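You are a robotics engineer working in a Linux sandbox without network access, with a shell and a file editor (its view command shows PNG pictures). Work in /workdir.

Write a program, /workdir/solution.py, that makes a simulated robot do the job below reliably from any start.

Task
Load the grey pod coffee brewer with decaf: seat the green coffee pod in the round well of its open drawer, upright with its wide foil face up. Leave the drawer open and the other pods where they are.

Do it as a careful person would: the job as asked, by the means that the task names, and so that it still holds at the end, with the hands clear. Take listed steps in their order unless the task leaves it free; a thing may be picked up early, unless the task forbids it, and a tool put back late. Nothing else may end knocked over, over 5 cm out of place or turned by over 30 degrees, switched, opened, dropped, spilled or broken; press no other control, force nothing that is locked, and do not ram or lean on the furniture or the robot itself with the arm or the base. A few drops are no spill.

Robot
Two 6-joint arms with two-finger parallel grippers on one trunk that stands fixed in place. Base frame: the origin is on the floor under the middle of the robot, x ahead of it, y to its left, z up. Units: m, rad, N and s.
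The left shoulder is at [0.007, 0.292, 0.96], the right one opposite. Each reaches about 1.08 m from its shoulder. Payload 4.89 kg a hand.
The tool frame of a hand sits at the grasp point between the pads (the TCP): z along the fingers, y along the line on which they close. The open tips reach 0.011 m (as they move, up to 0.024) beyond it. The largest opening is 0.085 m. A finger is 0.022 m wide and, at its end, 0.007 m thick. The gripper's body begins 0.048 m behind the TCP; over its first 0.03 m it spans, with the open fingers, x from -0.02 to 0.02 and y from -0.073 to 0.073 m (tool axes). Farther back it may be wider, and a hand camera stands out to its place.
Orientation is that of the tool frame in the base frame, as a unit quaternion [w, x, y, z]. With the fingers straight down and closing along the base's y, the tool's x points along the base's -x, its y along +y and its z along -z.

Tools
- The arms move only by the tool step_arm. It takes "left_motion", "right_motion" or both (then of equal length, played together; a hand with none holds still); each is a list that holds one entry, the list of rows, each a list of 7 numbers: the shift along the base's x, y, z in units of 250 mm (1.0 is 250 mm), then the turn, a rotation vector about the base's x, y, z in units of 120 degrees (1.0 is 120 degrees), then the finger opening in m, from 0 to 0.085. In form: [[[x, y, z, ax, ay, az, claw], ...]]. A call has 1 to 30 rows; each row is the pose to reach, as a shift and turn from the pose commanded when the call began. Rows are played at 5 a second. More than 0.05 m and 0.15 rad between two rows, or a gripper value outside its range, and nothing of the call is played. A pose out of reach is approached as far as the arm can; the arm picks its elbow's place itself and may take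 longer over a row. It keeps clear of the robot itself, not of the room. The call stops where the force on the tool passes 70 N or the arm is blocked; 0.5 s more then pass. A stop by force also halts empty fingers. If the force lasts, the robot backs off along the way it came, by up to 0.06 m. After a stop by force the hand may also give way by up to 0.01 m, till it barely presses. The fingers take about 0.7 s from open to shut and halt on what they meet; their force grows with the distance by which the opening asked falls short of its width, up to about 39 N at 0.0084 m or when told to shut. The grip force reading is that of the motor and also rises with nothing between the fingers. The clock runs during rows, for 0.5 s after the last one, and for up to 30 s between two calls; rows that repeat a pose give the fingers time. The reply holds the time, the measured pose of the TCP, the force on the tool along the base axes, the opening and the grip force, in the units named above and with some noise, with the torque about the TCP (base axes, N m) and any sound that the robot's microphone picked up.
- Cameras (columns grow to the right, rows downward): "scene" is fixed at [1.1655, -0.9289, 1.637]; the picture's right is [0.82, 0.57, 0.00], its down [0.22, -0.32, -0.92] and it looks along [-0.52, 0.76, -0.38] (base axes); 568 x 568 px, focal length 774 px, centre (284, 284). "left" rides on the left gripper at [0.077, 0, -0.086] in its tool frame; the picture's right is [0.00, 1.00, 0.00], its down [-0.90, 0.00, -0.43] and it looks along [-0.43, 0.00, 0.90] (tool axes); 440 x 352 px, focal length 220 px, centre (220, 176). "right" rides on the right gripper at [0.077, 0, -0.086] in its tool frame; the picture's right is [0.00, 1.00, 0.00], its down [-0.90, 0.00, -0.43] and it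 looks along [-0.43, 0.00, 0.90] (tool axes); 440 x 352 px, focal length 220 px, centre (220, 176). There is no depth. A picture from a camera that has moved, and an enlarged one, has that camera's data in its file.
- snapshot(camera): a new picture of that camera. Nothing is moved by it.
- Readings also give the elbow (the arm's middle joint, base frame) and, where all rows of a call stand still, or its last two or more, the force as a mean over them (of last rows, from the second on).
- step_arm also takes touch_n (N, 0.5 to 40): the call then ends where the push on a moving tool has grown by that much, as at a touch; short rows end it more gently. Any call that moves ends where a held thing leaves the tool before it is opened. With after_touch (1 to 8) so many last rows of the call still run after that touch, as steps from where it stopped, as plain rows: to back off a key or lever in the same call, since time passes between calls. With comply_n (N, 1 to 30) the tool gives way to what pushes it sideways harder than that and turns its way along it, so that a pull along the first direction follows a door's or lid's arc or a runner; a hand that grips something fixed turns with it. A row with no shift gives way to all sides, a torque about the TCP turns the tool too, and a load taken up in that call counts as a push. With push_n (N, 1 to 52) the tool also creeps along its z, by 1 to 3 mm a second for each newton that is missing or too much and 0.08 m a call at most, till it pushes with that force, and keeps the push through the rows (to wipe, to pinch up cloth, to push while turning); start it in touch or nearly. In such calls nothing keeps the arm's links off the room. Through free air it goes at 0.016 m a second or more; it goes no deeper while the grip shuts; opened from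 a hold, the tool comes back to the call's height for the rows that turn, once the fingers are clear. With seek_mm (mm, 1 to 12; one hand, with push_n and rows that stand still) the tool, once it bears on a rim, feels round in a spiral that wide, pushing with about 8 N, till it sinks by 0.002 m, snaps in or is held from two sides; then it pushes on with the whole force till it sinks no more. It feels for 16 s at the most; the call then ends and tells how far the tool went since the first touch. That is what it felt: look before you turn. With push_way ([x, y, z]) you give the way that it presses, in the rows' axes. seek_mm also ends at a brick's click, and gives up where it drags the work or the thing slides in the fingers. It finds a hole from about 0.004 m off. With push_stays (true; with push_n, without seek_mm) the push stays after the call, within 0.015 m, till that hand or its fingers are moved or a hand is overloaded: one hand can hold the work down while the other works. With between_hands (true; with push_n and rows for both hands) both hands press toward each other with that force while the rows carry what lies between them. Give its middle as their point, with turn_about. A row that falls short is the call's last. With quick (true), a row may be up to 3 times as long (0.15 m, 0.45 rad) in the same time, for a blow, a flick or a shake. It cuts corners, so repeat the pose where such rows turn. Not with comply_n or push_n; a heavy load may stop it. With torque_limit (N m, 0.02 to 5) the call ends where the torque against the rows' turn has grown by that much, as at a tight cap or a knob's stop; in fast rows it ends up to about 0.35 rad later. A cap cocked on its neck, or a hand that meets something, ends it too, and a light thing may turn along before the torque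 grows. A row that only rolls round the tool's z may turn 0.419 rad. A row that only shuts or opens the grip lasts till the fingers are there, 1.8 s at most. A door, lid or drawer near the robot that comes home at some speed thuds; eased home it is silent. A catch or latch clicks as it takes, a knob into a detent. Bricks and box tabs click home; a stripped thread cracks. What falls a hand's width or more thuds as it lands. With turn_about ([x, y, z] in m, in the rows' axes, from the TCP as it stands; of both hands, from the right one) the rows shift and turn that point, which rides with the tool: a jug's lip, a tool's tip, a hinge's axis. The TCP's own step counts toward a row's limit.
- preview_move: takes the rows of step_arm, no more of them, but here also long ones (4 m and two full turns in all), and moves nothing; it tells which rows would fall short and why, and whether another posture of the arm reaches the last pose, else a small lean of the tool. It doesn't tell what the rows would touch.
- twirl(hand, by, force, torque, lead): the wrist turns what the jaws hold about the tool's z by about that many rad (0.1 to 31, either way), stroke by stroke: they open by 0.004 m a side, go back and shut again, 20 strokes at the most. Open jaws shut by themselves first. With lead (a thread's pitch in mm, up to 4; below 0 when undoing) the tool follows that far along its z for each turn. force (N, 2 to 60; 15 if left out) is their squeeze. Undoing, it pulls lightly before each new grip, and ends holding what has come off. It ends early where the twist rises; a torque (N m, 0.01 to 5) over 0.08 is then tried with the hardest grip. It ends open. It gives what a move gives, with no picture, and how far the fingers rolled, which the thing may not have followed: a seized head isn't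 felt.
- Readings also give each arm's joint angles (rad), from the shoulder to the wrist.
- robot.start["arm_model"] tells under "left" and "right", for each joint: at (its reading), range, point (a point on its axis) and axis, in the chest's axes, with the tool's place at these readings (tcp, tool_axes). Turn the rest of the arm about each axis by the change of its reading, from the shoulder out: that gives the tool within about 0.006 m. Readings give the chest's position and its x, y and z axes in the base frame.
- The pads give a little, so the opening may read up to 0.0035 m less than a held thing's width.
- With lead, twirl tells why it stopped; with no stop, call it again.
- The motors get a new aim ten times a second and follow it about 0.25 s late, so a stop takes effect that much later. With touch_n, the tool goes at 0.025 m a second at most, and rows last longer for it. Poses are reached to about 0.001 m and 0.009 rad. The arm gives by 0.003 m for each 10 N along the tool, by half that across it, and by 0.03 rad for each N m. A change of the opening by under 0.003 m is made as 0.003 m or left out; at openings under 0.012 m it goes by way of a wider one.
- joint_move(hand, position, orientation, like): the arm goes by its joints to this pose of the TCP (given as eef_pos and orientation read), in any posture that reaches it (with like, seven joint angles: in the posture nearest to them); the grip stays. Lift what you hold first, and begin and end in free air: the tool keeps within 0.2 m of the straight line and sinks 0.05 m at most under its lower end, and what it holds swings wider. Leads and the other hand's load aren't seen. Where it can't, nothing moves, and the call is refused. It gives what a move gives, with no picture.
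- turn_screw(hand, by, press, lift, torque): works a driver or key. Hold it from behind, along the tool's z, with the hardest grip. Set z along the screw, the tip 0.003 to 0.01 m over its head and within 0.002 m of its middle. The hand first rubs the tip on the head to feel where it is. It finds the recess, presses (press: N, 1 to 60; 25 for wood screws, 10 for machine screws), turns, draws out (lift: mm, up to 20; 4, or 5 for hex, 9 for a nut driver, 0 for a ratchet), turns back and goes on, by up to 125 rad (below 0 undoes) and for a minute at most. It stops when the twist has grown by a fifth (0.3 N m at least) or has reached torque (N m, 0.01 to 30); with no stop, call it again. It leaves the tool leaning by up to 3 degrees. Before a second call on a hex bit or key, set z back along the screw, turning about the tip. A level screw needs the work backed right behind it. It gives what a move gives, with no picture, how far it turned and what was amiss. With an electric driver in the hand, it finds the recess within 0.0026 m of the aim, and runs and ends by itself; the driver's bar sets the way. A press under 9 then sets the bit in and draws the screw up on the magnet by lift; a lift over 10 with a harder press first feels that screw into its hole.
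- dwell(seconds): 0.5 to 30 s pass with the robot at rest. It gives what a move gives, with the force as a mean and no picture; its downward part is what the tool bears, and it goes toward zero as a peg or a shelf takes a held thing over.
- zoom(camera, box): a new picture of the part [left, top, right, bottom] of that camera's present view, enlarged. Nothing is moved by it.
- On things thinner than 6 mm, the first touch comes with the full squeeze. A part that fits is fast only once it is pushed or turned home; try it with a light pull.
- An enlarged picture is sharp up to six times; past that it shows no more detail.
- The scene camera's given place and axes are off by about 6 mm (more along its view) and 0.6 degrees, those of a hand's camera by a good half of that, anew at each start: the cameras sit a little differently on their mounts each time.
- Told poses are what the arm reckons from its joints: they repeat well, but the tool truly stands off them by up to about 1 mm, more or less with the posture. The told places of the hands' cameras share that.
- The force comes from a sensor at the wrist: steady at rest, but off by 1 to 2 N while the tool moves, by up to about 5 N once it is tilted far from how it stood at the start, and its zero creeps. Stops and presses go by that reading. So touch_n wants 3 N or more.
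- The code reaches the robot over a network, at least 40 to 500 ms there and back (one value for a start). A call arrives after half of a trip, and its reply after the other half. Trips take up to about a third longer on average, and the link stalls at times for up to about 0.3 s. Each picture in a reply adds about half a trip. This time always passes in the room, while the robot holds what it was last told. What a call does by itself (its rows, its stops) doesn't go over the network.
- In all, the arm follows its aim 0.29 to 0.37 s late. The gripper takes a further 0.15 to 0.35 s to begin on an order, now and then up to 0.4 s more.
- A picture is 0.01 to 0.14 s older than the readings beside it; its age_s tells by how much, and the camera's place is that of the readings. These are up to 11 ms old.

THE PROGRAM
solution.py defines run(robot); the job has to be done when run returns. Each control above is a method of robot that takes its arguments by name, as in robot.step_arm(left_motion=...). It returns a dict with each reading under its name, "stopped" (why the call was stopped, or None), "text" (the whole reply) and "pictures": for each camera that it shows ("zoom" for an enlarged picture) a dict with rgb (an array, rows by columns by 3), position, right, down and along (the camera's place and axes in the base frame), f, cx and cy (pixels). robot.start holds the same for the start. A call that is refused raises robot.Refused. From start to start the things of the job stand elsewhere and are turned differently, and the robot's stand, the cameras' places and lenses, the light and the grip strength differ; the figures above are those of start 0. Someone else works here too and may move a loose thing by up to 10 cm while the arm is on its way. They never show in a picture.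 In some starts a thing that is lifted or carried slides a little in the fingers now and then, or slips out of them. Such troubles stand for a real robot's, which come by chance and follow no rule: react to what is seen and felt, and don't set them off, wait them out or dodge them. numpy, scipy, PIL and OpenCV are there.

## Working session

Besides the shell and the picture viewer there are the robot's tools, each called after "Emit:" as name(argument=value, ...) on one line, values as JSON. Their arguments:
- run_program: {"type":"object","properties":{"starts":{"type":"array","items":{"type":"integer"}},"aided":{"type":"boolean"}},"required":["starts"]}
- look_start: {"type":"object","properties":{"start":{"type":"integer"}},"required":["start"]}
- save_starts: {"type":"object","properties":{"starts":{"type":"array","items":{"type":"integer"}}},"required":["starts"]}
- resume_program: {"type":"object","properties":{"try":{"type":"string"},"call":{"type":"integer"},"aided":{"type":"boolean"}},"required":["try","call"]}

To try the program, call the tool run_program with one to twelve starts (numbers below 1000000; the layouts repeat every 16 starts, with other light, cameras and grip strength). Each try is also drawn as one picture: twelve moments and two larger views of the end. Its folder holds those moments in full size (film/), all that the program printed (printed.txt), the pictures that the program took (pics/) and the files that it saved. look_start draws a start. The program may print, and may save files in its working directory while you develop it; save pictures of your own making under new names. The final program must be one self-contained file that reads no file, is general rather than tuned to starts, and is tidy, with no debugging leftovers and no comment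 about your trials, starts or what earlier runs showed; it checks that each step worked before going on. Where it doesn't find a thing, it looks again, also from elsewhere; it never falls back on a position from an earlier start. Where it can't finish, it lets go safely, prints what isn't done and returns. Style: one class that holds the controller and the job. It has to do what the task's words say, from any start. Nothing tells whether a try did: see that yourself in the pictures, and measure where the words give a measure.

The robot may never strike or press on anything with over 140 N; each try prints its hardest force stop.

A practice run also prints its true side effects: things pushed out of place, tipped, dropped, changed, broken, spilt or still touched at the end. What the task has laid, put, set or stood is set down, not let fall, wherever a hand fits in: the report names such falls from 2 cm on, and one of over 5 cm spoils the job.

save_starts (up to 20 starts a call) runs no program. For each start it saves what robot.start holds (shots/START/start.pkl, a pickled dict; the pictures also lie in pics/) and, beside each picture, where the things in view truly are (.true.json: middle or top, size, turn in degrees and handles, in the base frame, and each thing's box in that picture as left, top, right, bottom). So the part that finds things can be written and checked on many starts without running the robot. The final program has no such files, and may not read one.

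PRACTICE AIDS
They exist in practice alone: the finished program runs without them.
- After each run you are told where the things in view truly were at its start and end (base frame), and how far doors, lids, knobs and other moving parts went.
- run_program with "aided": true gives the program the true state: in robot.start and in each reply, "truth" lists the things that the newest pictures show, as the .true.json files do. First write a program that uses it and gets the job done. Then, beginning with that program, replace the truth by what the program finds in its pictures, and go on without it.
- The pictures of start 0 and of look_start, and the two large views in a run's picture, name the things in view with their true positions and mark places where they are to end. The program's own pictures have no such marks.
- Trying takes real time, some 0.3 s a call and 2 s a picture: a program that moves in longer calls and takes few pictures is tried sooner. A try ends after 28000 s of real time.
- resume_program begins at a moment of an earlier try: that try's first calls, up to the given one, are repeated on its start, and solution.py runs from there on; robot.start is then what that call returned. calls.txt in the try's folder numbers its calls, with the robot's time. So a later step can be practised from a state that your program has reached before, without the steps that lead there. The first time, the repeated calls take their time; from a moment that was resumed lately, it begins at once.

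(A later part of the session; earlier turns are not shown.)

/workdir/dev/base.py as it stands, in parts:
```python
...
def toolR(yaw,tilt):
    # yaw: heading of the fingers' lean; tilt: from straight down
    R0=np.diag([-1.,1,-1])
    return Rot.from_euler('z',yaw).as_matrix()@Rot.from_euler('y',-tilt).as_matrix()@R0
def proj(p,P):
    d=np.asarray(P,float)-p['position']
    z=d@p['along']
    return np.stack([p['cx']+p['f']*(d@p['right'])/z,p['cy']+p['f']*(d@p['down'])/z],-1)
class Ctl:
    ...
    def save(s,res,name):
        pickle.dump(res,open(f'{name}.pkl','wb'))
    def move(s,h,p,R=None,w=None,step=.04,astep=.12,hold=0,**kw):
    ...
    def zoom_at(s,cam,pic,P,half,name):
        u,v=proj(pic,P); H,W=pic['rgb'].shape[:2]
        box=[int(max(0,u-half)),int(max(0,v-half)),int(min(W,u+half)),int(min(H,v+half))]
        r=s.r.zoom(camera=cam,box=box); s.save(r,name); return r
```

View /workdir/pics/a.png

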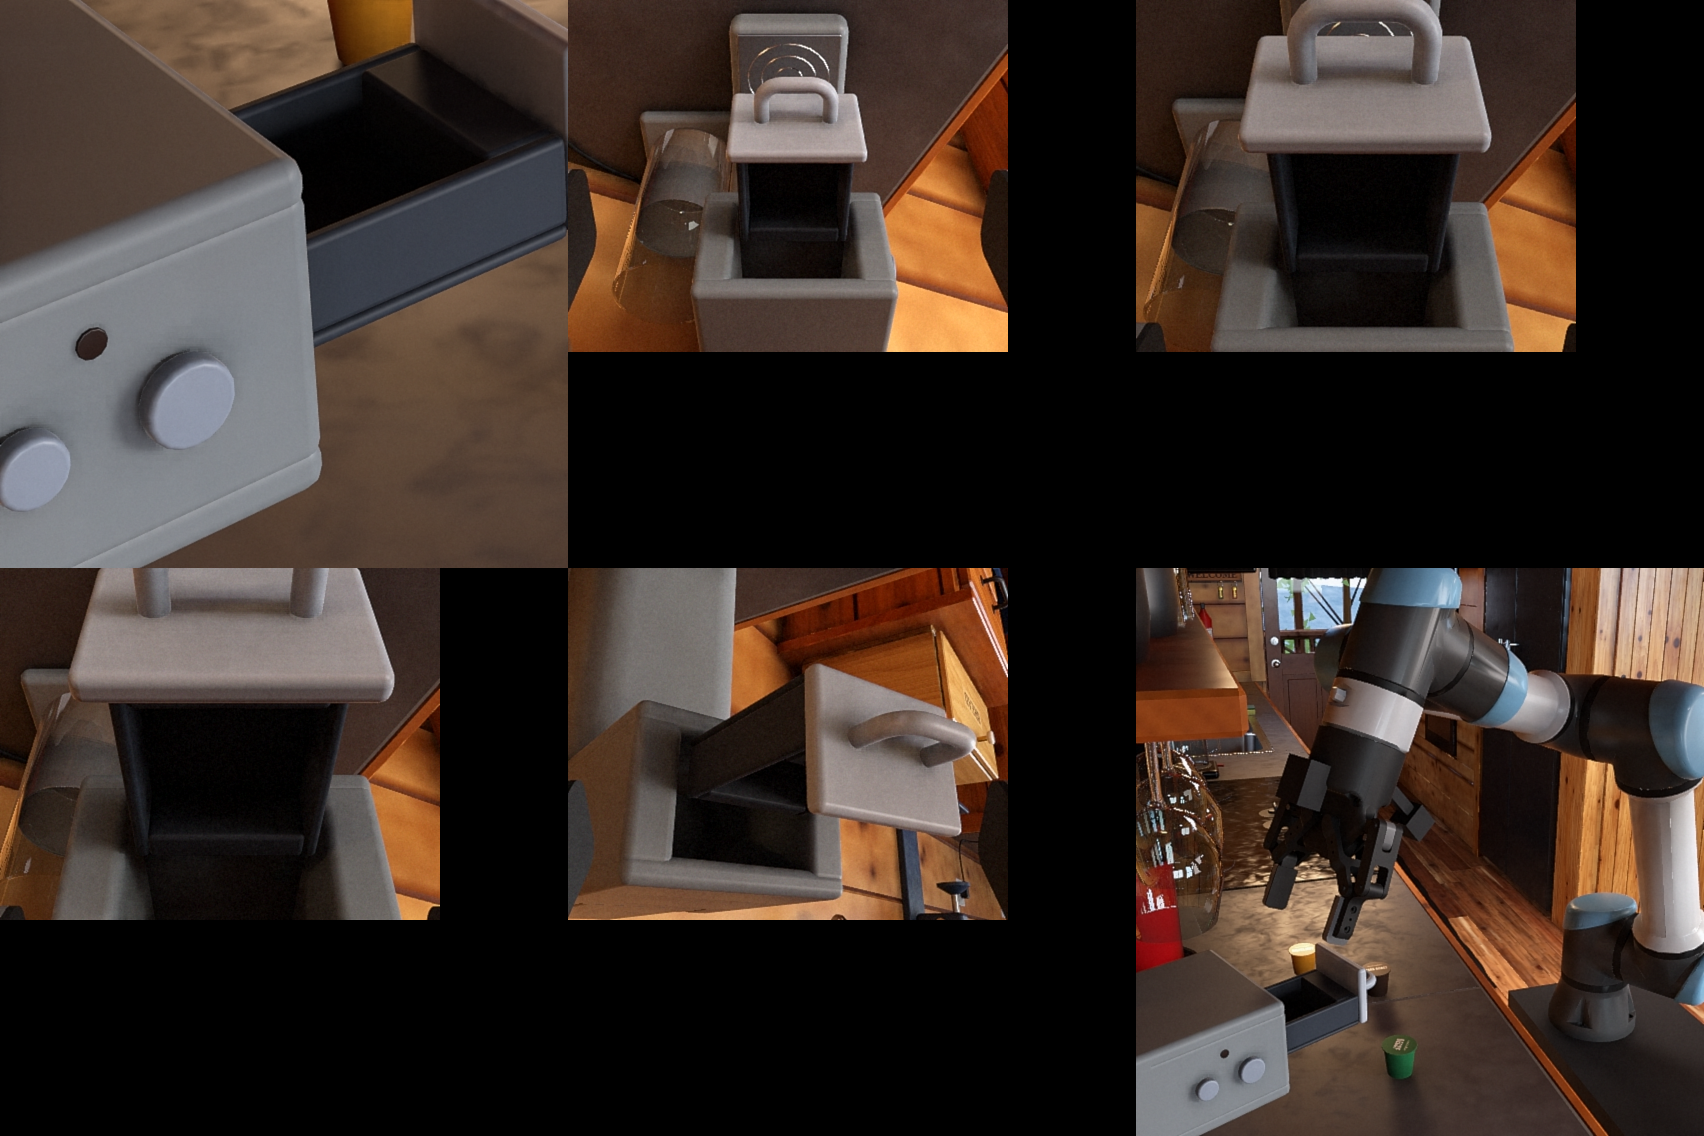

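```bash
cd /workdir; python3 -c "
import pickle,numpy as np,cv2
from PIL import Image
D='runs/003_start1/'
def L(n):
    r=pickle.load(open(D+n+'.pkl','rb')); x=list(r['pictures'].values())[0]['rgb']
    x=cv2.GaussianBlur(x.astype(np.float32),(0,0),1.5)
    return Image.fromarray((255*np.clip(x/60,0,1)**0.6).astype(np.uint8))
im=Image.new('RGB',(568+440*2,568))
im.paste(L('z0'),(0,0)); im.paste(L('z2'),(568,0)); im.paste(L('z3'),(1008,0))
im.save('pics/a.png')
"
```

```text
(no output)
```

View /workdir/pics/a.png

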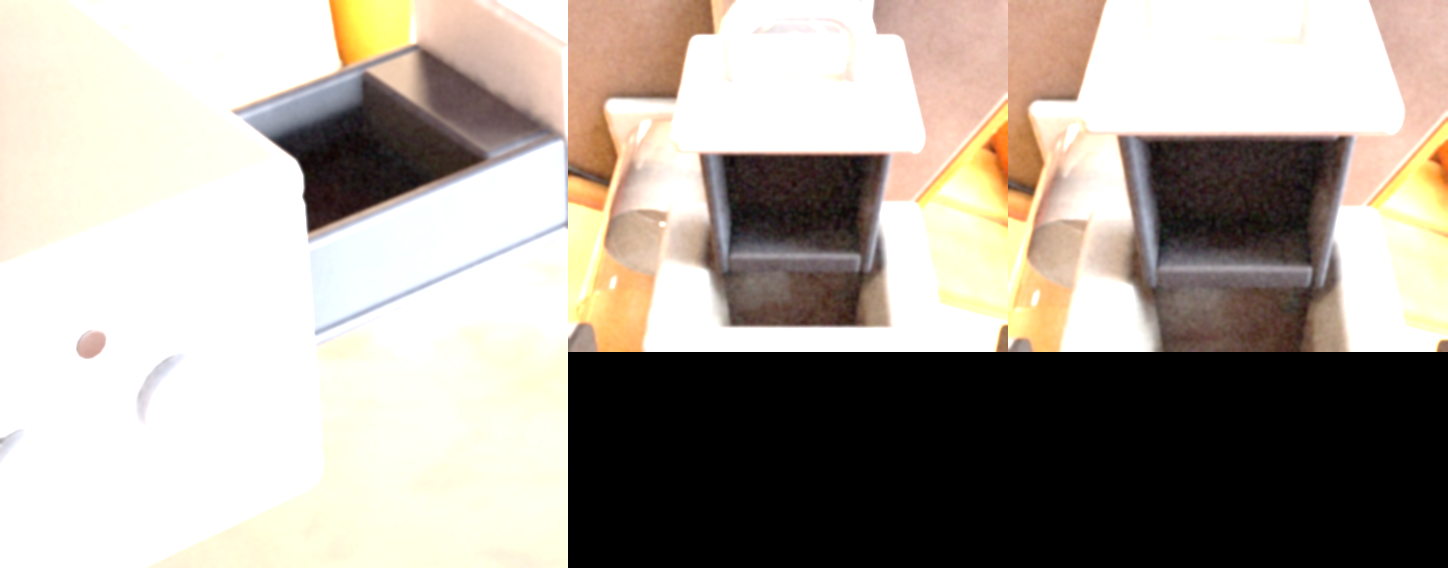

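```bash
cd /workdir; cat > dev/tri.py <<'E'
import pickle,numpy as np,sys
sys.path.insert(0,'/workdir/dev')
from base import *
def L(D,n):
    r=pickle.load(open(f'/workdir/runs/{D}/{n}.pkl','rb')); return list(r['pictures'].values())[0]
def ray(p,u,v):
    d=p['along']+p['right']*(u-p['cx'])/p['f']+p['down']*(v-p['cy'])/p['f']; return d/np.linalg.norm(d)
def tri(obs):
    A=np.zeros((3,3));b=np.zeros(3)
    for p,u,v in obs:
        d=ray(p,u,v);M=np.eye(3)-np.outer(d,d);A+=M;b+=M@p['position']
    X=np.linalg.solve(A,b); return X,[np.round(proj(p,X)-[u,v],1) for p,u,v in obs]
E
python3 - <<'E'
import sys; sys.path.insert(0,'/workdir/dev')
from tri import *
D='003_start1'
z=[L(D,f'z{i}') for i in range(5)]
seat=np.array([0.635,0.066,1.182]); a=np.radians(204); U=np.array([np.cos(a),np.sin(a),0]); V=np.array([-U[1],U[0],0])
def show(n,obs):
    X,r=tri([(z[i],u,v) for i,u,v in obs]); d=X-seat; print(n,np.round([d@U*1e3,d@V*1e3,d[2]*1e3],1),r)
for p in z: print(p['position'],p['f'],p['cx'],p['cy'])
show('plate top L',[(1,160,161),(2,104,152),(3,68,132),(4,244,246)])
show('plate top R',[(1,298,161),(2,355,152),(3,394,132),(4,391,267)])
show('plate bot L',[(1,166,94),(2,123,36),(4,243,96)])
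show('plate bot R',[(1,290,94),(2,334,36),(4,373,150)])
show('house top L',[(1,124,288),(2,73,340),(4,62,315)])
show('house top R',[(1,329,288),(2,378,340),(4,272,330),(0,297,165)])
show('house bot L',[(1,140,194),(2,102,203),(3,87,208),(4,78,134)])
show('house bot R',[(1,313,194),(2,352,203),(3,365,208),(0,320,470)])
show('tray back L',[(1,172,240),(2,146,271),(3,135,287)])
show('tray back R',[(1,278,240),(2,305,271),(3,317,287)])
def onz(p,u,v,h):
    d=ray(p,u,v); X=p['position']+d*(seat[2]+h-p['position'][2])/d[2]; d=X-seat; return np.round([d@U*1e3,d@V*1e3,d[2]*1e3],1)
for h in (0.02,0.024,0.028):
  print([onz(z[0],u,v,h) for u,v in [(364,70),(490,155),(418,45),(562,138),(297,165)]])
E
```

```text
[0.6869 0.6438 1.5392] 2770.0 784.5 -372.8
[ 0.4172 -0.0377  1.4305] 552.3 212.5 90.5
[0.4928 0.002  1.3446] 552.3 220.0 243.9
[0.5184 0.0126 1.324 ] 552.3 217.5 259.0
[ 0.5229 -0.1397  1.2665] 552.3 209.9 133.3
plate top L [53.5 32.6 44.9] [array([-1.8,  0.7]), array([ 0.2, -1.1]), array([ 3.7, -0.3]), array([0.3, 0.4])]
plate top R [ 53.7 -37.4  44.4] [array([ 0.9, -0.5]), array([ 0.4, -2.7]), array([ 1.4, -2.6]), array([-3.7,  2.7])]
plate bot L [56.7 32.7 -7.8] [array([-1.1,  0.5]), array([0.3, 2.7]), array([ 2.9, -2.1])]
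plate bot R [ 57.4 -37.4  -5.4] [array([-1.9,  1.8]), array([-0.1,  4.8]), array([ 5.5, -3.8])]
house top L [-29.5  56.   58.7] [array([-0.9, -0.4]), array([-0.2,  2.8]), array([ 1.9, -2. ])]
house top R [-26.3 -55.9  61.7] [array([-5.8,  0.5]), array([-6.5,  5.7]), array([10. ,  4.7]), array([ 2. , 19.4])]
house bot L [-36.   55.7 -20.4] [array([-0.6, -0.6]), array([2. , 0.2]), array([-1. ,  0.4]), array([-0.3,  0.4])]
house bot R [-25.  -58.3  -8.8] [array([-3.8,  0.1]), array([-2.1,  1.9]), array([5.2, 1.5]), array([8.3, 4.7])]
tray back L [-28.7  30.5  25.7] [array([-0.3, -0.2]), array([1.2, 0.4]), array([-0.9, -0.2])]
tray back R [-32.1 -35.2  23.2] [array([ 0.4, -0. ]), array([-1.2,  0.4]), array([ 0.9, -0.3])]
[array([52.8, 46.5, 20. ]), array([ 52.2, -10.5,  20. ]), array([71.1, 49. , 20. ]), array([ 70.4, -15.2,  20. ]), array([14.3, 15.9, 20. ])]
[array([48.9, 39.9, 24. ]), array([ 48.2, -16.4,  24. ]), array([66.9, 42.4, 24. ]), array([ 66.2, -21.1,  24. ]), array([10.8,  9.7, 24. ])]
[array([44.9, 33.3, 28. ]), array([ 44.3, -22.3,  28. ]), array([62.7, 35.8, 28. ]), array([ 62. , -26.9,  28. ]), array([ 7.3,  3.5, 28. ])]
```

```bash
cd /workdir; cat dev/base.py > solution.py; cat >> solution.py <<'E'
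def pod(res):
    return [t for t in res.get('truth',[]) if t['name']=='coffee pod']
def brief(r,h='right'):
    print(r['t'],r[h+'_eef_pos'],'F',r[h+'_force'],'w',r[h+'_width'],'g',r[h+'_grip_force'],r['stopped'],pod(r))
def run(robot):
    c=Ctl(robot)
    seat=np.array([0.635,0.066,1.182]); P=np.array([0.47,-0.201,0.961])
    # left camera looks at the right gripper from the side
    R=toolR(np.radians(-90),np.radians(65))
    c.move('left',[0.38,0.25,1.37])
    r=c.move('left',[0.38,0.16,1.20],R); print(r['text'])
    c.move('right',[0.40,-0.2,1.06])
    r=robot.snapshot(camera='left'); c.save(r,'g0'); print(c.last['text'])
    c.zoom_at('left',r['pictures']['left'],[0.4,-0.2,1.18],100,'g1')
    c.move('left',[0.40,0.12,1.10],R)
    Rt=toolR(0,np.radians(25))
    c.move('right',P-Rt[:,2]*0.06,Rt)
    r=robot.snapshot(camera='right'); c.save(r,'p0')
    c.zoom_at('right',r['pictures']['right'],P-[0,0,.015],60,'p1')
    r=c.move('right',P+Rt[:,2]*0.0,Rt,step=.015); brief(r)
    l=robot.snapshot(camera='left'); c.save(l,'p2')
    c.zoom_at('left',l['pictures']['left'],P,35,'p3')
    r=robot.snapshot(camera='right'); c.save(r,'p4')
    for w in [0.055,0.050,0.046,0.043]:
        r=c.move('right',c.pos['right'],w=w,hold=3); brief(r)
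    c.zoom_at('left',l['pictures']['left'],P,35,'p5')
    r=robot.snapshot(camera='right'); c.save(r,'p6'); print(pod(r))
    r=c.move('right',c.pos['right']+[0,0,.04],step=.01); brief(r)
    c.zoom_at('left',l['pictures']['left'],P+[0,0,.04],35,'p7')
    r=robot.snapshot(camera='right'); c.save(r,'p8'); print(pod(r))
E
```

```text
(no output)
```

Emit:
run_program(starts=[1], aided=true)

```text
start 1: the program ran to its end; ended at 28 s after 22 calls; force stops 0; side effects: none; picture: runs/004_start1/film.png
truly, at the start (base frame, m): coffee pod middle [0.47, -0.201, 0.94], turned 60.0 degrees; pod seat top [0.635, 0.066, 1.182], turned -66.0 degrees; pod drawer middle [0.616, 0.058, 1.194], slid to 0.085 (shut 0.0, open 0.085); wine glass middle [0.722, 0.05, 1.373], turned 180.0 degrees; large cup button middle [0.674, 0.153, 1.203], slid to -0.0 (shut 0.0, open 0.004); wine glass middle [0.715, -0.06, 1.373], turned 180.0 degrees; small cup button middle [0.706, 0.167, 1.203], slid to -0.0 (shut 0.0, open 0.004); wine glass middle [0.725, -0.17, 1.373], turned 180.0 degrees; drinking glass middle [0.715, -0.24, 1.56], turned 180.0 degrees; stoneware mug middle [0.76, -0.004, 1.546], turned -30.0 degrees; drinking glass middle [0.725, -0.125, 1.56], turned 180.0 degrees; stoneware mug middle [0.763, 0.183, 1.546], turned -80.0 degrees; drinking glass middle [0.715, -0.36, 1.56], turned 180.0 degrees
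truly, at the end (base frame, m): coffee pod middle [0.504, -0.196, 0.94], turned 92.0 degrees; pod seat top [0.635, 0.066, 1.182], turned -66.0 degrees; coffee pod middle [0.45, -0.414, 0.94], turned 180.0 degrees; pod drawer middle [0.616, 0.058, 1.194], slid to 0.085 (shut 0.0, open 0.085); tent card middle [0.735, -0.285, 0.968], turned -118.0 degrees; large cup button middle [0.674, 0.153, 1.203], slid to -0.0 (shut 0.0, open 0.004); small cup button middle [0.706, 0.167, 1.203], slid to -0.0 (shut 0.0, open 0.004); coffee pod middle [0.55, -0.514, 0.94], turned 180.0 degrees; coin middle [0.808, -0.266, 0.927], turned 180.0 degrees; tip jar middle [0.825, -0.265, 0.99], turned 180.0 degrees; coin middle [0.833, -0.25, 0.927], turned 180.0 degrees; coin middle [0.834, -0.28, 0.927], turned 180.0 degrees; wine glass middle [0.722, 0.05, 1.373], turned 180.0 degrees; pod coffee brewer middle [0.819, 0.087, 1.082], turned -66.0 degrees; wine glass middle [0.725, -0.17, 1.373], turned 180.0 degrees; wine glass middle [0.715, -0.06, 1.373], turned 180.0 degrees
truly, parts that move: pod drawer slides from 0 (shut) to 85 (open) mm: 85 at the start, 85 to 85 on the way, 85 at the end; large cup button slides from 0 (shut) to 4 (open) mm: -0 at the start, -0 to -0 on the way, -0 at the end; small cup button slides from 0 (shut) to 4 (open) mm: -0 at the start, -0 to -0 on the way, -0 at the end; coffee drawer slides from 0 (shut) to 420 (open) mm: 0 at the start, 0 to 0 on the way, 0 at the end
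3, -0.6] w 0.046 g 0.0 None [{'name': 'coffee pod', 'centre': [0.47, -0.201, 0.94], 'size': [0.045, 0.045, 0.041], 'yaw': 60.0, 'tilt': 0, 'foot_top_z': [0.92, 0.961]}, {'name': 'coffee pod', 'centre': [0.45, -0.414, 0.94], 'size': [0.045, 0.045, 0.041], 'yaw': 180.0, 'tilt': 0, 'foot_top_z': [0.92, 0.961]}, {'name': 'coffee pod', 'centre': [0.55, -0.514, 0.94], 'size': [0.045, 0.045, 0.041], 'yaw': 180.0, 'tilt': 0, 'foot_top_z': [0.92, 0.961]}]
STOP stopped in row 4 (right hand): the held thing left the tool; the commanded pose is now the measured one
24.1 [0.4699, -0.2013, 0.9607] F [0.2, -1.6, -0.8] w 0.0484 g 1.9 stopped in row 4 (right hand): the held thing left the tool; the commanded pose is now the measured one [{'name': 'coffee pod', 'centre': [0.47, -0.201, 0.94], 'size': [0.045, 0.045, 0.041], 'yaw': 60.0, 'tilt': 0, 'foot_top_z': [0.92, 0.961]}, {'name': 'coffee pod', 'centre': [0.45, -0.414, 0.94], 'size': [0.045, 0.045, 0.041], 'yaw': 180.0, 'tilt': 0, 'foot_top_z': [0.92, 0.961]}, {'name': 'coffee pod', 'centre': [0.55, -0.514, 0.94], 'size': [0.045, 0.045, 0.041], 'yaw': 180.0, 'tilt': 0, 'foot_top_z': [0.92, 0.961]}]
[{'name': 'coffee pod', 'centre': [0.47, -0.201, 0.941], 'size': [0.045, 0.045, 0.041], 'yaw': 60.0, 'tilt': 0, 'foot_top_z': [0.92, 0.961]}, {'name': 'coffee pod', 'centre': [0.45, -0.414, 0.94], 'size': [0.045, 0.045, 0.041], 'yaw': 180.0, 'tilt': 0, 'foot_top_z': [0.92, 0.961]}, {'name': 'coffee pod', 'centre': [0.55, -0.514, 0.94], 'size': [0.045, 0.045, 0.041], 'yaw': 180.0, 'tilt': 0, 'foot_top_z': [0.92, 0.961]}]
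27.3 [0.4694, -0.2013, 1.0004] F [0.3, -1.7, -0.6] w 0.0428 g 0.0 None [{'name': 'coffee pod', 'centre': [0.504, -0.196, 0.94], 'size': [0.045, 0.045, 0.041], 'yaw': 92.0, 'tilt': 82, 'foot_top_z': [0.906, 0.974]}, {'name': 'coffee pod', 'centre': [0.45, -0.414, 0.94], 'size': [0.045, 0.045, 0.041], 'yaw': 180.0, 'tilt': 0, 'foot_top_z': [0.92, 0.961]}, {'name': 'coffee pod', 'centre': [0.55, -0.514, 0.94], 'size': [0.045, 0.045, 0.041], 'yaw': 180.0, 'tilt': 0, 'foot_top_z': [0.92, 0.961]}]
[{'name': 'coffee pod', 'centre': [0.504, -0.196, 0.94], 'size': [0.045, 0.045, 0.041], 'yaw': 92.0, 'tilt': 82, 'foot_top_z': [0.906, 0.974]}, {'name': 'coffee pod', 'centre': [0.45, -0.414, 0.94], 'size': [0.045, 0.045, 0.041], 'yaw': 180.0, 'tilt': 0, 'foot_top_z': [0.92, 0.961]}, {'name': 'coffee pod', 'centre': [0.55, -0.514, 0.94], 'size': [0.045, 0.045, 0.041], 'yaw': 180.0, 'tilt': 0, 'foot_top_z': [0.92, 0.961]}]
```

```bash
cd /workdir; cut -c1-230 runs/004_start1/printed.txt | grep -v -e joint -e chest -e elbow -e torque| tail -22; cat > dev/mont.py <<'E'
import pickle,sys,numpy as np
from PIL import Image
D=sys.argv[1]; cols=int(sys.argv[2]); names=sys.argv[3:]
ims=[]
for n in names:
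    r=pickle.load(open(f'/workdir/runs/{D}/{n}.pkl','rb')); x=Image.fromarray(list(r['pictures'].values())[0]['rgb'])
    ims.append(x)
w=max(i.size[0] for i in ims); h=max(i.size[1] for i in ims)
im=Image.new('RGB',(w*cols,h*((len(ims)+cols-1)//cols)))
for i,x in enumerate(ims): im.paste(x,((i%cols)*w,(i//cols)*h))
im.save('/workdir/pics/a.png')
E
python3 dev/mont.py 004_start1 3 g1 p0 p1 p3 p4 p5 p6 p7 p8
```

```text
right_width: 0.0852
right_grip_force: 0.1
t: 8.6
left_eef_pos: [0.3801, 0.1601, 1.2002]
left_orientation: [0.381, 0.595, 0.598, -0.379]
left_force: [-0.5, -2.2, 3.8]
left_width: 0.0852
left_grip_force: 0.0
right_eef_pos: [0.4003, -0.1997, 1.0597]
right_orientation: [-0.001, 0.0, 1.0, 0.0]
right_force: [0.1, -0.5, 0.0]
right_width: 0.0852
right_grip_force: 0.1
14.9 [0.47, -0.2012, 0.9613] F [0.4, -1.4, -0.9] w 0.0852 g 0.0 None [{'name': 'coffee pod', 'centre': [0.47, -0.201, 0.94], 'size': [0.045, 0.045, 0.041], 'yaw': 60.0, 'tilt': 0, 'foot_top_z': [0.92, 0.961]}, {'name': 'coffee pod
18.2 [0.4699, -0.2013, 0.9614] F [0.5, -1.5, -0.8] w 0.0553 g 0.0 None [{'name': 'coffee pod', 'centre': [0.47, -0.201, 0.94], 'size': [0.045, 0.045, 0.041], 'yaw': 60.0, 'tilt': 0, 'foot_top_z': [0.92, 0.961]}, {'name': 'coffee p
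20.3 [0.4699, -0.2013, 0.9614] F [0.4, -1.4, -0.6] w 0.0501 g 0.2 None [{'name': 'coffee pod', 'centre': [0.47, -0.201, 0.94], 'size': [0.045, 0.045, 0.041], 'yaw': 60.0, 'tilt': 0, 'foot_top_z': [0.92, 0.961]}, {'name': 'coffee p
22.2 [0.4699, -0.2013, 0.9614] F [0.5, -1.3, -0.6] w 0.046 g 0.0 None [{'name': 'coffee pod', 'centre': [0.47, -0.201, 0.94], 'size': [0.045, 0.045, 0.041], 'yaw': 60.0, 'tilt': 0, 'foot_top_z': [0.92, 0.961]}, {'name': 'coffee po
STOP stopped in row 4 (right hand): the held thing left the tool; the commanded pose is now the measured one
24.1 [0.4699, -0.2013, 0.9607] F [0.2, -1.6, -0.8] w 0.0484 g 1.9 stopped in row 4 (right hand): the held thing left the tool; the commanded pose is now the measured one [{'name': 'coffee pod', 'centre': [0.47, -0.201, 0.94], 'siz
[{'name': 'coffee pod', 'centre': [0.47, -0.201, 0.941], 'size': [0.045, 0.045, 0.041], 'yaw': 60.0, 'tilt': 0, 'foot_top_z': [0.92, 0.961]}, {'name': 'coffee pod', 'centre': [0.45, -0.414, 0.94], 'size': [0.045, 0.045, 0.041], 'y
27.3 [0.4694, -0.2013, 1.0004] F [0.3, -1.7, -0.6] w 0.0428 g 0.0 None [{'name': 'coffee pod', 'centre': [0.504, -0.196, 0.94], 'size': [0.045, 0.045, 0.041], 'yaw': 92.0, 'tilt': 82, 'foot_top_z': [0.906, 0.974]}, {'name': 'coffe
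[{'name': 'coffee pod', 'centre': [0.504, -0.196, 0.94], 'size': [0.045, 0.045, 0.041], 'yaw': 92.0, 'tilt': 82, 'foot_top_z': [0.906, 0.974]}, {'name': 'coffee pod', 'centre': [0.45, -0.414, 0.94], 'size': [0.045, 0.045, 0.041], 
```

View /workdir/pics/a.png

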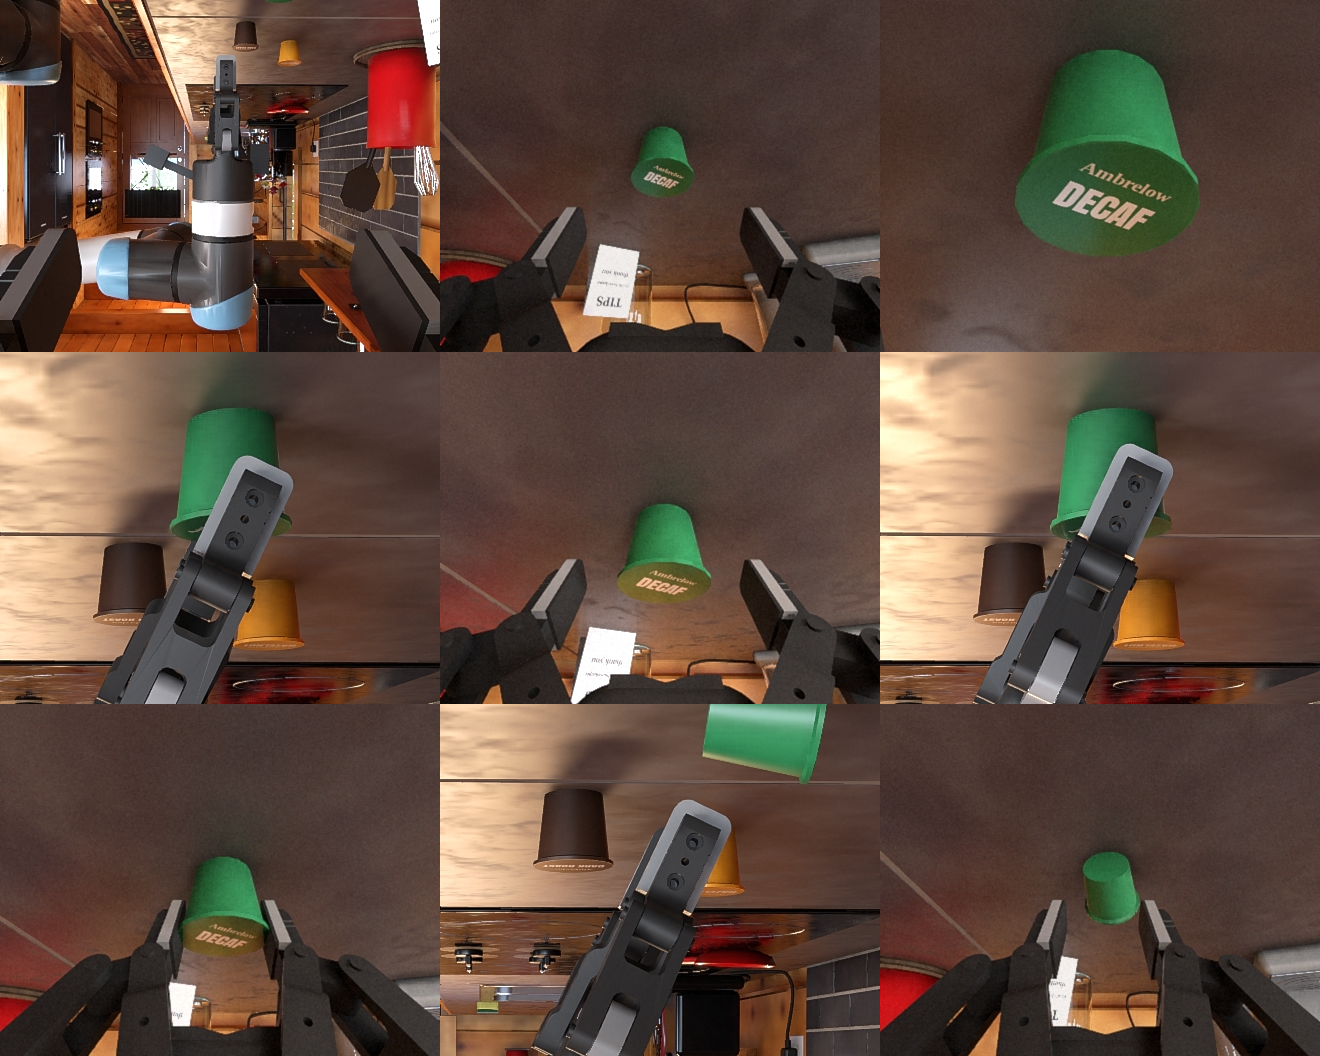

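```bash
cd /workdir; cat dev/base.py > solution.py; cat >> solution.py <<'E'
def pod(res,near):
    L=[t for t in res.get('truth',[]) if t['name']=='coffee pod']
    return min(L,key=lambda t:np.linalg.norm(np.array(t['centre'])-near))
def run(robot):
    c=Ctl(robot)
    P=np.array([t for t in robot.start['truth'] if t['name']=='coffee pod'][0]['centre'])
    def brief(n,r,h='right'):
        t=pod(r,P)
        print(n,r['t'],r[h+'_eef_pos'],'Fz',r[h+'_force'][2],'w',r[h+'_width'],'g',r[h+'_grip_force'],(r['stopped'] or '')[:60],t['centre'],t['tilt'],t['yaw'])
        return t
    Rt=toolR(0,np.radians(25))
    c.move('right',P+[-.03,0,.1],Rt)
    robot.snapshot(camera='right')
    for dz,w in [(0.008,0.040),(0.008,0.043),(0.008,0.036),(0.004,0.040),(0.0,0.040),(0.012,0.040),(0.008,0.0)]:
        print('---',dz,w)
        G=P+[0,0,.021]-Rt[:,2]*dz
        c.move('right',G-Rt[:,2]*.03,Rt,w=.07)
        c.move('right',G,Rt,step=.015)
        brief('close',c.move('right',G,w=w,hold=1))
        brief('lift',c.move('right',G+[0,0,.015],step=.005))
        brief('wait',robot.dwell(seconds=1))
        brief('down',c.move('right',G+[0,0,.0005],step=.005))
        t=brief('open',c.move('right',c.pos['right'],w=.07,hold=1))
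        if t['tilt']>10: break
        P=np.array(t['centre'])
E
```

```text
(no output)
```

Emit:
run_program(starts=[1,6], aided=true)

```text
start 1: the program ran to its end; ended at 83 s after 51 calls; force stops 0; side effects: none; picture: runs/005_start1/film.png
truly, at the start (base frame, m): coffee pod middle [0.47, -0.201, 0.94], turned 60.0 degrees; pod seat top [0.635, 0.066, 1.182], turned -66.0 degrees; pod drawer middle [0.616, 0.058, 1.194], slid to 0.085 (shut 0.0, open 0.085); wine glass middle [0.722, 0.05, 1.373], turned 180.0 degrees; large cup button middle [0.674, 0.153, 1.203], slid to -0.0 (shut 0.0, open 0.004); wine glass middle [0.715, -0.06, 1.373], turned 180.0 degrees; small cup button middle [0.706, 0.167, 1.203], slid to -0.0 (shut 0.0, open 0.004); wine glass middle [0.725, -0.17, 1.373], turned 180.0 degrees; drinking glass middle [0.715, -0.24, 1.56], turned 180.0 degrees; stoneware mug middle [0.76, -0.004, 1.546], turned -30.0 degrees; drinking glass middle [0.725, -0.125, 1.56], turned 180.0 degrees; stoneware mug middle [0.763, 0.183, 1.546], turned -80.0 degrees; drinking glass middle [0.715, -0.36, 1.56], turned 180.0 degrees
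truly, at the end (base frame, m): coffee pod middle [0.472, -0.202, 0.94], turned 60.0 degrees; pod seat top [0.635, 0.066, 1.182], turned -66.0 degrees; coffee pod middle [0.45, -0.414, 0.94], turned 180.0 degrees; tent card middle [0.735, -0.285, 0.968], turned -118.0 degrees; pod drawer middle [0.616, 0.058, 1.194], slid to 0.085 (shut 0.0, open 0.085); coffee drawer middle [0.486, 0.002, 0.747], slid to 0.0 (shut 0.0, open 0.42); coffee pod middle [0.55, -0.514, 0.94], turned 180.0 degrees; wine glass middle [0.722, 0.05, 1.373], turned 180.0 degrees; large cup button middle [0.674, 0.153, 1.203], slid to -0.0 (shut 0.0, open 0.004); wine glass middle [0.715, -0.06, 1.373], turned 180.0 degrees; tip jar middle [0.825, -0.265, 0.99], turned 180.0 degrees; small cup button middle [0.706, 0.167, 1.203], slid to -0.0 (shut 0.0, open 0.004); stoneware mug middle [0.76, -0.004, 1.546], turned -30.0 degrees; wine glass middle [0.725, -0.17, 1.373], turned 180.0 degrees; stoneware mug middle [0.763, 0.183, 1.546], turned -80.0 degrees; drinking glass middle [0.725, -0.125, 1.56], turned 180.0 degrees
truly, parts that move: pod drawer slides from 0 (shut) to 85 (open) mm: 85 at the start, 85 to 85 on the way, 85 at the end; large cup button slides from 0 (shut) to 4 (open) mm: -0 at the start, -0 to -0 on the way, -0 at the end; small cup button slides from 0 (shut) to 4 (open) mm: -0 at the start, -0 to -0 on the way, -0 at the end; coffee drawer slides from 0 (shut) to 420 (open) mm: 0 at the start, 0 to 0 on the way, 0 at the end
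0.4668, -0.2008, 0.9688] Fz -0.7 w 0.0532 g 0.1  [0.47, -0.201, 0.94] 0 60.0
open 26.3 [0.4667, -0.2008, 0.9689] Fz -0.1 w 0.0699 g 0.2  [0.47, -0.201, 0.94] 0 60.0
--- 0.008 0.036
close 31.2 [0.4667, -0.2009, 0.9682] Fz -0.2 w 0.0449 g 22.9  [0.471, -0.201, 0.941] 0 60.0
lift 32.9 [0.4666, -0.2011, 0.983] Fz -1.2 w 0.0449 g 23.0  [0.471, -0.201, 0.955] 0 60.0
wait 34.6 [0.4667, -0.201, 0.9831] Fz -1.4 w 0.0449 g 23.6  [0.471, -0.201, 0.956] 0 60.0
down 36.1 [0.4667, -0.2009, 0.9685] Fz -0.4 w 0.0449 g 23.6  [0.471, -0.201, 0.941] 0 60.0
open 38.0 [0.4668, -0.2009, 0.9687] Fz -0.3 w 0.0699 g 0.0  [0.471, -0.201, 0.94] 0 60.0
--- 0.004 0.04
close 42.0 [0.4689, -0.2009, 0.9651] Fz 0.0 w 0.0445 g 17.9  [0.471, -0.201, 0.941] 0 60.0
lift 43.6 [0.4689, -0.2009, 0.9798] Fz -1.6 w 0.0445 g 17.9  [0.471, -0.201, 0.955] 0 60.0
wait 45.4 [0.4689, -0.2009, 0.9798] Fz -1.3 w 0.0445 g 18.3  [0.471, -0.201, 0.955] 0 60.0
down 46.8 [0.4693, -0.2011, 0.9652] Fz -0.7 w 0.0445 g 17.8  [0.471, -0.201, 0.941] 0 60.0
open 48.7 [0.4693, -0.2011, 0.9652] Fz -0.4 w 0.0699 g 0.1  [0.471, -0.201, 0.94] 0 60.0
--- 0.0 0.04
close 53.1 [0.4703, -0.2011, 0.9615] Fz 2.2 w 0.0445 g 18.6  [0.471, -0.201, 0.941] 0 60.0
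lift 54.8 [0.4701, -0.2013, 0.9758] Fz -1.3 w 0.0445 g 19.0  [0.471, -0.201, 0.955] 0 60.0
wait 56.6 [0.4702, -0.2012, 0.9758] Fz -1.0 w 0.0445 g 18.9  [0.471, -0.201, 0.955] 0 60.0
down 58.1 [0.4707, -0.2012, 0.9617] Fz 0.3 w 0.0445 g 18.6  [0.471, -0.201, 0.941] 0 60.0
open 60.0 [0.4707, -0.2012, 0.9617] Fz 0.0 w 0.0699 g 0.1  [0.471, -0.201, 0.94] 0 60.0
--- 0.012 0.04
close 64.8 [0.4654, -0.2011, 0.9725] Fz -0.3 w 0.0449 g 18.3  [0.471, -0.201, 0.941] 0 60.0
lift 66.5 [0.4653, -0.2012, 0.9868] Fz -0.9 w 0.0449 g 19.2  [0.471, -0.201, 0.955] 0 60.0
wait 68.2 [0.4654, -0.2011, 0.9868] Fz -0.8 w 0.0449 g 18.5  [0.471, -0.201, 0.955] 0 60.0
down 69.7 [0.4658, -0.201, 0.9727] Fz -0.9 w 0.0449 g 18.6  [0.471, -0.201, 0.941] 0 60.0
open 71.6 [0.4657, -0.201, 0.9727] Fz -0.6 w 0.0705 g 0.1  [0.471, -0.201, 0.94] 0 60.0
--- 0.008 0.0
close 76.5 [0.4676, -0.2015, 0.9683] Fz -0.5 w 0.0449 g 24.3  [0.471, -0.202, 0.941] 0 60.0
lift 78.2 [0.4674, -0.2014, 0.9831] Fz -1.2 w 0.0449 g 23.9  [0.471, -0.202, 0.955] 0 60.0
wait 79.9 [0.4675, -0.2014, 0.9833] Fz -1.2 w 0.0449 g 23.9  [0.471, -0.202, 0.955] 0 60.0
down 81.4 [0.4678, -0.2012, 0.9687] Fz -0.7 w 0.0449 g 23.7  [0.472, -0.202, 0.941] 0 60.0
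open 83.2 [0.4678, -0.2012, 0.9687] Fz -0.6 w 0.0699 g 0.1  [0.472, -0.202, 0.94] 0 60.0

start 6: the program ran to its end; ended at 92 s after 51 calls; force stops 0; side effects: none; picture: runs/005_start6/film.png
truly, at the start (base frame, m): coffee pod middle [0.539, -0.146, 0.94], turned -131.0 degrees; pod seat top [0.635, 0.116, 1.182], turned -66.0 degrees; pod drawer middle [0.616, 0.108, 1.194], slid to 0.085 (shut 0.0, open 0.085); wine glass middle [0.725, -0.12, 1.373], turned 180.0 degrees; large cup button middle [0.674, 0.203, 1.203], slid to -0.0 (shut 0.0, open 0.004); wine glass middle [0.715, -0.01, 1.373], turned 180.0 degrees; wine glass middle [0.722, 0.1, 1.373], turned 180.0 degrees; small cup button middle [0.706, 0.217, 1.203], slid to -0.0 (shut 0.0, open 0.004); drinking glass middle [0.715, -0.19, 1.56], turned 180.0 degrees; drinking glass middle [0.725, -0.075, 1.56], turned 180.0 degrees; drinking glass middle [0.715, -0.31, 1.56], turned 180.0 degrees
truly, at the end (base frame, m): coffee pod middle [0.489, -0.23, 0.94], turned -154.0 degrees; pod seat top [0.635, 0.116, 1.182], turned -66.0 degrees; coffee pod middle [0.638, -0.25, 0.94], turned 180.0 degrees; tent card middle [0.735, -0.235, 0.968], turned -118.0 degrees; coffee pod middle [0.738, -0.35, 0.94], turned 180.0 degrees; coin middle [0.808, -0.216, 0.927], turned 180.0 degrees; pod drawer middle [0.616, 0.108, 1.194], slid to 0.085 (shut 0.0, open 0.085); tip jar middle [0.825, -0.215, 0.99], turned 180.0 degrees; coin middle [0.834, -0.23, 0.927], turned 180.0 degrees; coin middle [0.833, -0.2, 0.927], turned 180.0 degrees; coffee drawer middle [0.486, 0.052, 0.747], slid to 0.0 (shut 0.0, open 0.42); large cup button middle [0.674, 0.203, 1.203], slid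 to -0.0 (shut 0.0, open 0.004); wine glass middle [0.722, 0.1, 1.373], turned 180.0 degrees; small cup button middle [0.706, 0.217, 1.203], slid to -0.0 (shut 0.0, open 0.004); wine glass middle [0.715, -0.01, 1.373], turned 180.0 degrees; turner middle [0.758, -0.52, 1.098], turned 169.0 degrees
truly, parts that move: pod drawer slides from 0 (shut) to 85 (open) mm: 85 at the start, 85 to 85 on the way, 85 at the end; large cup button slides from 0 (shut) to 4 (open) mm: -0 at the start, -0 to -0 on the way, -0 at the end; small cup button slides from 0 (shut) to 4 (open) mm: -0 at the start, -0 to -0 on the way, -0 at the end; coffee drawer slides from 0 (shut) to 420 (open) mm: 0 at the start, 0 to 0 on the way, 0 at the end
6.8 [0.4895, -0.23, 0.9687] Fz 0.8 w 0.0445 g 3.1  [0.488, -0.23, 0.941] 0 -152.0
open 28.6 [0.4895, -0.2301, 0.9686] Fz 0.6 w 0.0699 g 0.0  [0.488, -0.23, 0.94] 0 -153.0
--- 0.008 0.036
close 34.0 [0.4846, -0.2298, 0.9685] Fz 0.5 w 0.0447 g 26.2  [0.488, -0.23, 0.941] 0 -153.0
lift 35.9 [0.4843, -0.2298, 0.9832] Fz -0.3 w 0.0447 g 26.2  [0.488, -0.23, 0.955] 0 -153.0
wait 37.8 [0.4843, -0.2298, 0.9833] Fz 0.0 w 0.0447 g 26.5  [0.488, -0.23, 0.955] 0 -153.0
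down 39.4 [0.4846, -0.2299, 0.9687] Fz 0.9 w 0.0447 g 26.0  [0.488, -0.23, 0.941] 0 -153.0
open 41.4 [0.4847, -0.2299, 0.9687] Fz 0.8 w 0.0699 g 0.1  [0.489, -0.23, 0.94] 0 -153.0
--- 0.004 0.04
close 46.5 [0.4873, -0.23, 0.9647] Fz 0.7 w 0.0445 g 16.7  [0.489, -0.23, 0.941] 0 -153.0
lift 48.3 [0.487, -0.2301, 0.9797] Fz 0.3 w 0.0445 g 16.6  [0.488, -0.23, 0.956] 0 -153.0
wait 50.2 [0.4871, -0.2301, 0.9798] Fz -0.1 w 0.0445 g 16.2  [0.489, -0.23, 0.956] 0 -153.0
down 51.8 [0.4874, -0.23, 0.9655] Fz 1.1 w 0.0445 g 16.6  [0.489, -0.23, 0.941] 0 -153.0
open 53.6 [0.4874, -0.23, 0.9655] Fz 0.8 w 0.0699 g 0.0  [0.489, -0.23, 0.94] 0 -153.0
--- 0.0 0.04
close 59.1 [0.4886, -0.2297, 0.9608] Fz 0.4 w 0.0445 g 17.1  [0.489, -0.23, 0.941] 0 -153.0
lift 60.9 [0.4886, -0.2296, 0.976] Fz 0.4 w 0.0445 g 16.5  [0.489, -0.23, 0.956] 0 -153.0
wait 62.7 [0.4886, -0.2296, 0.976] Fz 0.2 w 0.0445 g 15.7  [0.489, -0.23, 0.956] 0 -153.0
down 64.3 [0.4887, -0.23, 0.9612] Fz 0.7 w 0.0445 g 17.0  [0.489, -0.23, 0.941] 0 -153.0
open 66.2 [0.4887, -0.23, 0.9612] Fz 0.8 w 0.0699 g 0.1  [0.489, -0.23, 0.94] 0 -153.0
--- 0.012 0.04
close 71.6 [0.4841, -0.2304, 0.972] Fz 1.2 w 0.0447 g 16.9  [0.489, -0.231, 0.941] 0 -153.0
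lift 73.4 [0.4841, -0.2306, 0.9868] Fz 0.0 w 0.0447 g 16.8  [0.489, -0.231, 0.955] 0 -153.0
wait 75.2 [0.4843, -0.2306, 0.9869] Fz -0.1 w 0.0447 g 16.6  [0.489, -0.231, 0.955] 0 -153.0
down 76.8 [0.4839, -0.2298, 0.9723] Fz 0.6 w 0.0447 g 16.4  [0.489, -0.23, 0.941] 0 -153.0
open 78.6 [0.4838, -0.2298, 0.9722] Fz 0.8 w 0.0699 g 0.1  [0.489, -0.23, 0.94] 0 -154.0
--- 0.008 0.0
close 84.1 [0.4853, -0.23, 0.9686] Fz 1.4 w 0.0445 g 41.6  [0.489, -0.23, 0.941] 0 -154.0
lift 86.0 [0.4854, -0.23, 0.9833] Fz 0.3 w 0.0445 g 40.9  [0.489, -0.23, 0.955] 0 -154.0
wait 87.8 [0.4854, -0.23, 0.9834] Fz 0.1 w 0.0445 g 41.9  [0.489, -0.23, 0.955] 0 -154.0
down 89.5 [0.4853, -0.2302, 0.9687] Fz 0.8 w 0.0445 g 42.2  [0.489, -0.23, 0.941] 0 -154.0
open 91.3 [0.4853, -0.2302, 0.9687] Fz 0.7 w 0.0699 g 0.1  [0.489, -0.23, 0.94] 0 -154.0
```

```bash
cd /workdir; head -14 runs/005_start1/printed.txt; echo; head -14 runs/005_start6/printed.txt
```

```text
--- 0.008 0.04
close 8.4 [0.4665, -0.2012, 0.968] Fz -0.1 w 0.0449 g 19.4  [0.47, -0.201, 0.941] 0 60.0
lift 10.1 [0.4666, -0.2013, 0.9832] Fz -1.0 w 0.0449 g 18.7  [0.47, -0.201, 0.955] 0 60.0
wait 11.8 [0.4666, -0.2013, 0.9833] Fz -1.1 w 0.0449 g 18.6  [0.47, -0.201, 0.956] 0 60.0
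down 13.3 [0.4669, -0.201, 0.9682] Fz -0.7 w 0.0449 g 19.2  [0.47, -0.201, 0.941] 0 60.0
open 15.0 [0.4669, -0.201, 0.9683] Fz -0.7 w 0.0699 g 0.1  [0.47, -0.201, 0.94] 0 60.0
--- 0.008 0.043
STOP stopped in row 2 (right hand): the held thing left the tool; the commanded pose is now the measured one
close 19.5 [0.4668, -0.201, 0.9684] Fz -0.9 w 0.0488 g 2.3 stopped in row 2 (right hand): the held thing left the tool; [0.47, -0.201, 0.94] 0 60.0
STOP stopped in row 3 (right hand): the held thing left the tool; the commanded pose is now the measured one
lift 20.9 [0.4668, -0.2009, 0.9831] Fz -1.2 w 0.0464 g 2.0 stopped in row 3 (right hand): the held thing left the tool; [0.47, -0.201, 0.94] 0 60.0
wait 22.6 [0.4667, -0.2009, 0.9832] Fz -1.0 w 0.0436 g 0.0  [0.47, -0.201, 0.94] 0 60.0
down 24.9 [0.4668, -0.2008, 0.9688] Fz -0.7 w 0.0532 g 0.1  [0.47, -0.201, 0.94] 0 60.0
open 26.3 [0.4667, -0.2008, 0.9689] Fz -0.1 w 0.0699 g 0.2  [0.47, -0.201, 0.94] 0 60.0

--- 0.008 0.04
close 8.9 [0.5352, -0.146, 0.9682] Fz 0.7 w 0.04 g 0.2  [0.493, -0.23, 0.94] 0 -151.0
lift 10.8 [0.5353, -0.1461, 0.983] Fz -0.5 w 0.0403 g 0.1  [0.493, -0.23, 0.94] 0 -151.0
wait 12.6 [0.5353, -0.1461, 0.983] Fz 0.1 w 0.0403 g 0.0  [0.493, -0.23, 0.94] 0 -151.0
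down 14.2 [0.535, -0.1459, 0.9689] Fz 0.6 w 0.04 g 0.0  [0.493, -0.23, 0.94] 0 -151.0
open 16.4 [0.535, -0.1459, 0.969] Fz 0.6 w 0.0699 g 0.1  [0.493, -0.23, 0.94] 0 -151.0
--- 0.008 0.043
close 21.5 [0.4893, -0.2298, 0.9679] Fz 1.0 w 0.0445 g 3.2  [0.488, -0.23, 0.941] 0 -152.0
lift 23.3 [0.4894, -0.2301, 0.9833] Fz -0.5 w 0.0445 g 2.9  [0.488, -0.23, 0.956] 0 -152.0
wait 25.2 [0.4893, -0.2301, 0.9833] Fz -0.2 w 0.0445 g 3.3  [0.488, -0.23, 0.956] 0 -152.0
down 26.8 [0.4895, -0.23, 0.9687] Fz 0.8 w 0.0445 g 3.1  [0.488, -0.23, 0.941] 0 -152.0
open 28.6 [0.4895, -0.2301, 0.9686] Fz 0.6 w 0.0699 g 0.0  [0.488, -0.23, 0.94] 0 -153.0
--- 0.008 0.036
close 34.0 [0.4846, -0.2298, 0.9685] Fz 0.5 w 0.0447 g 26.2  [0.488, -0.23, 0.941] 0 -153.0
```

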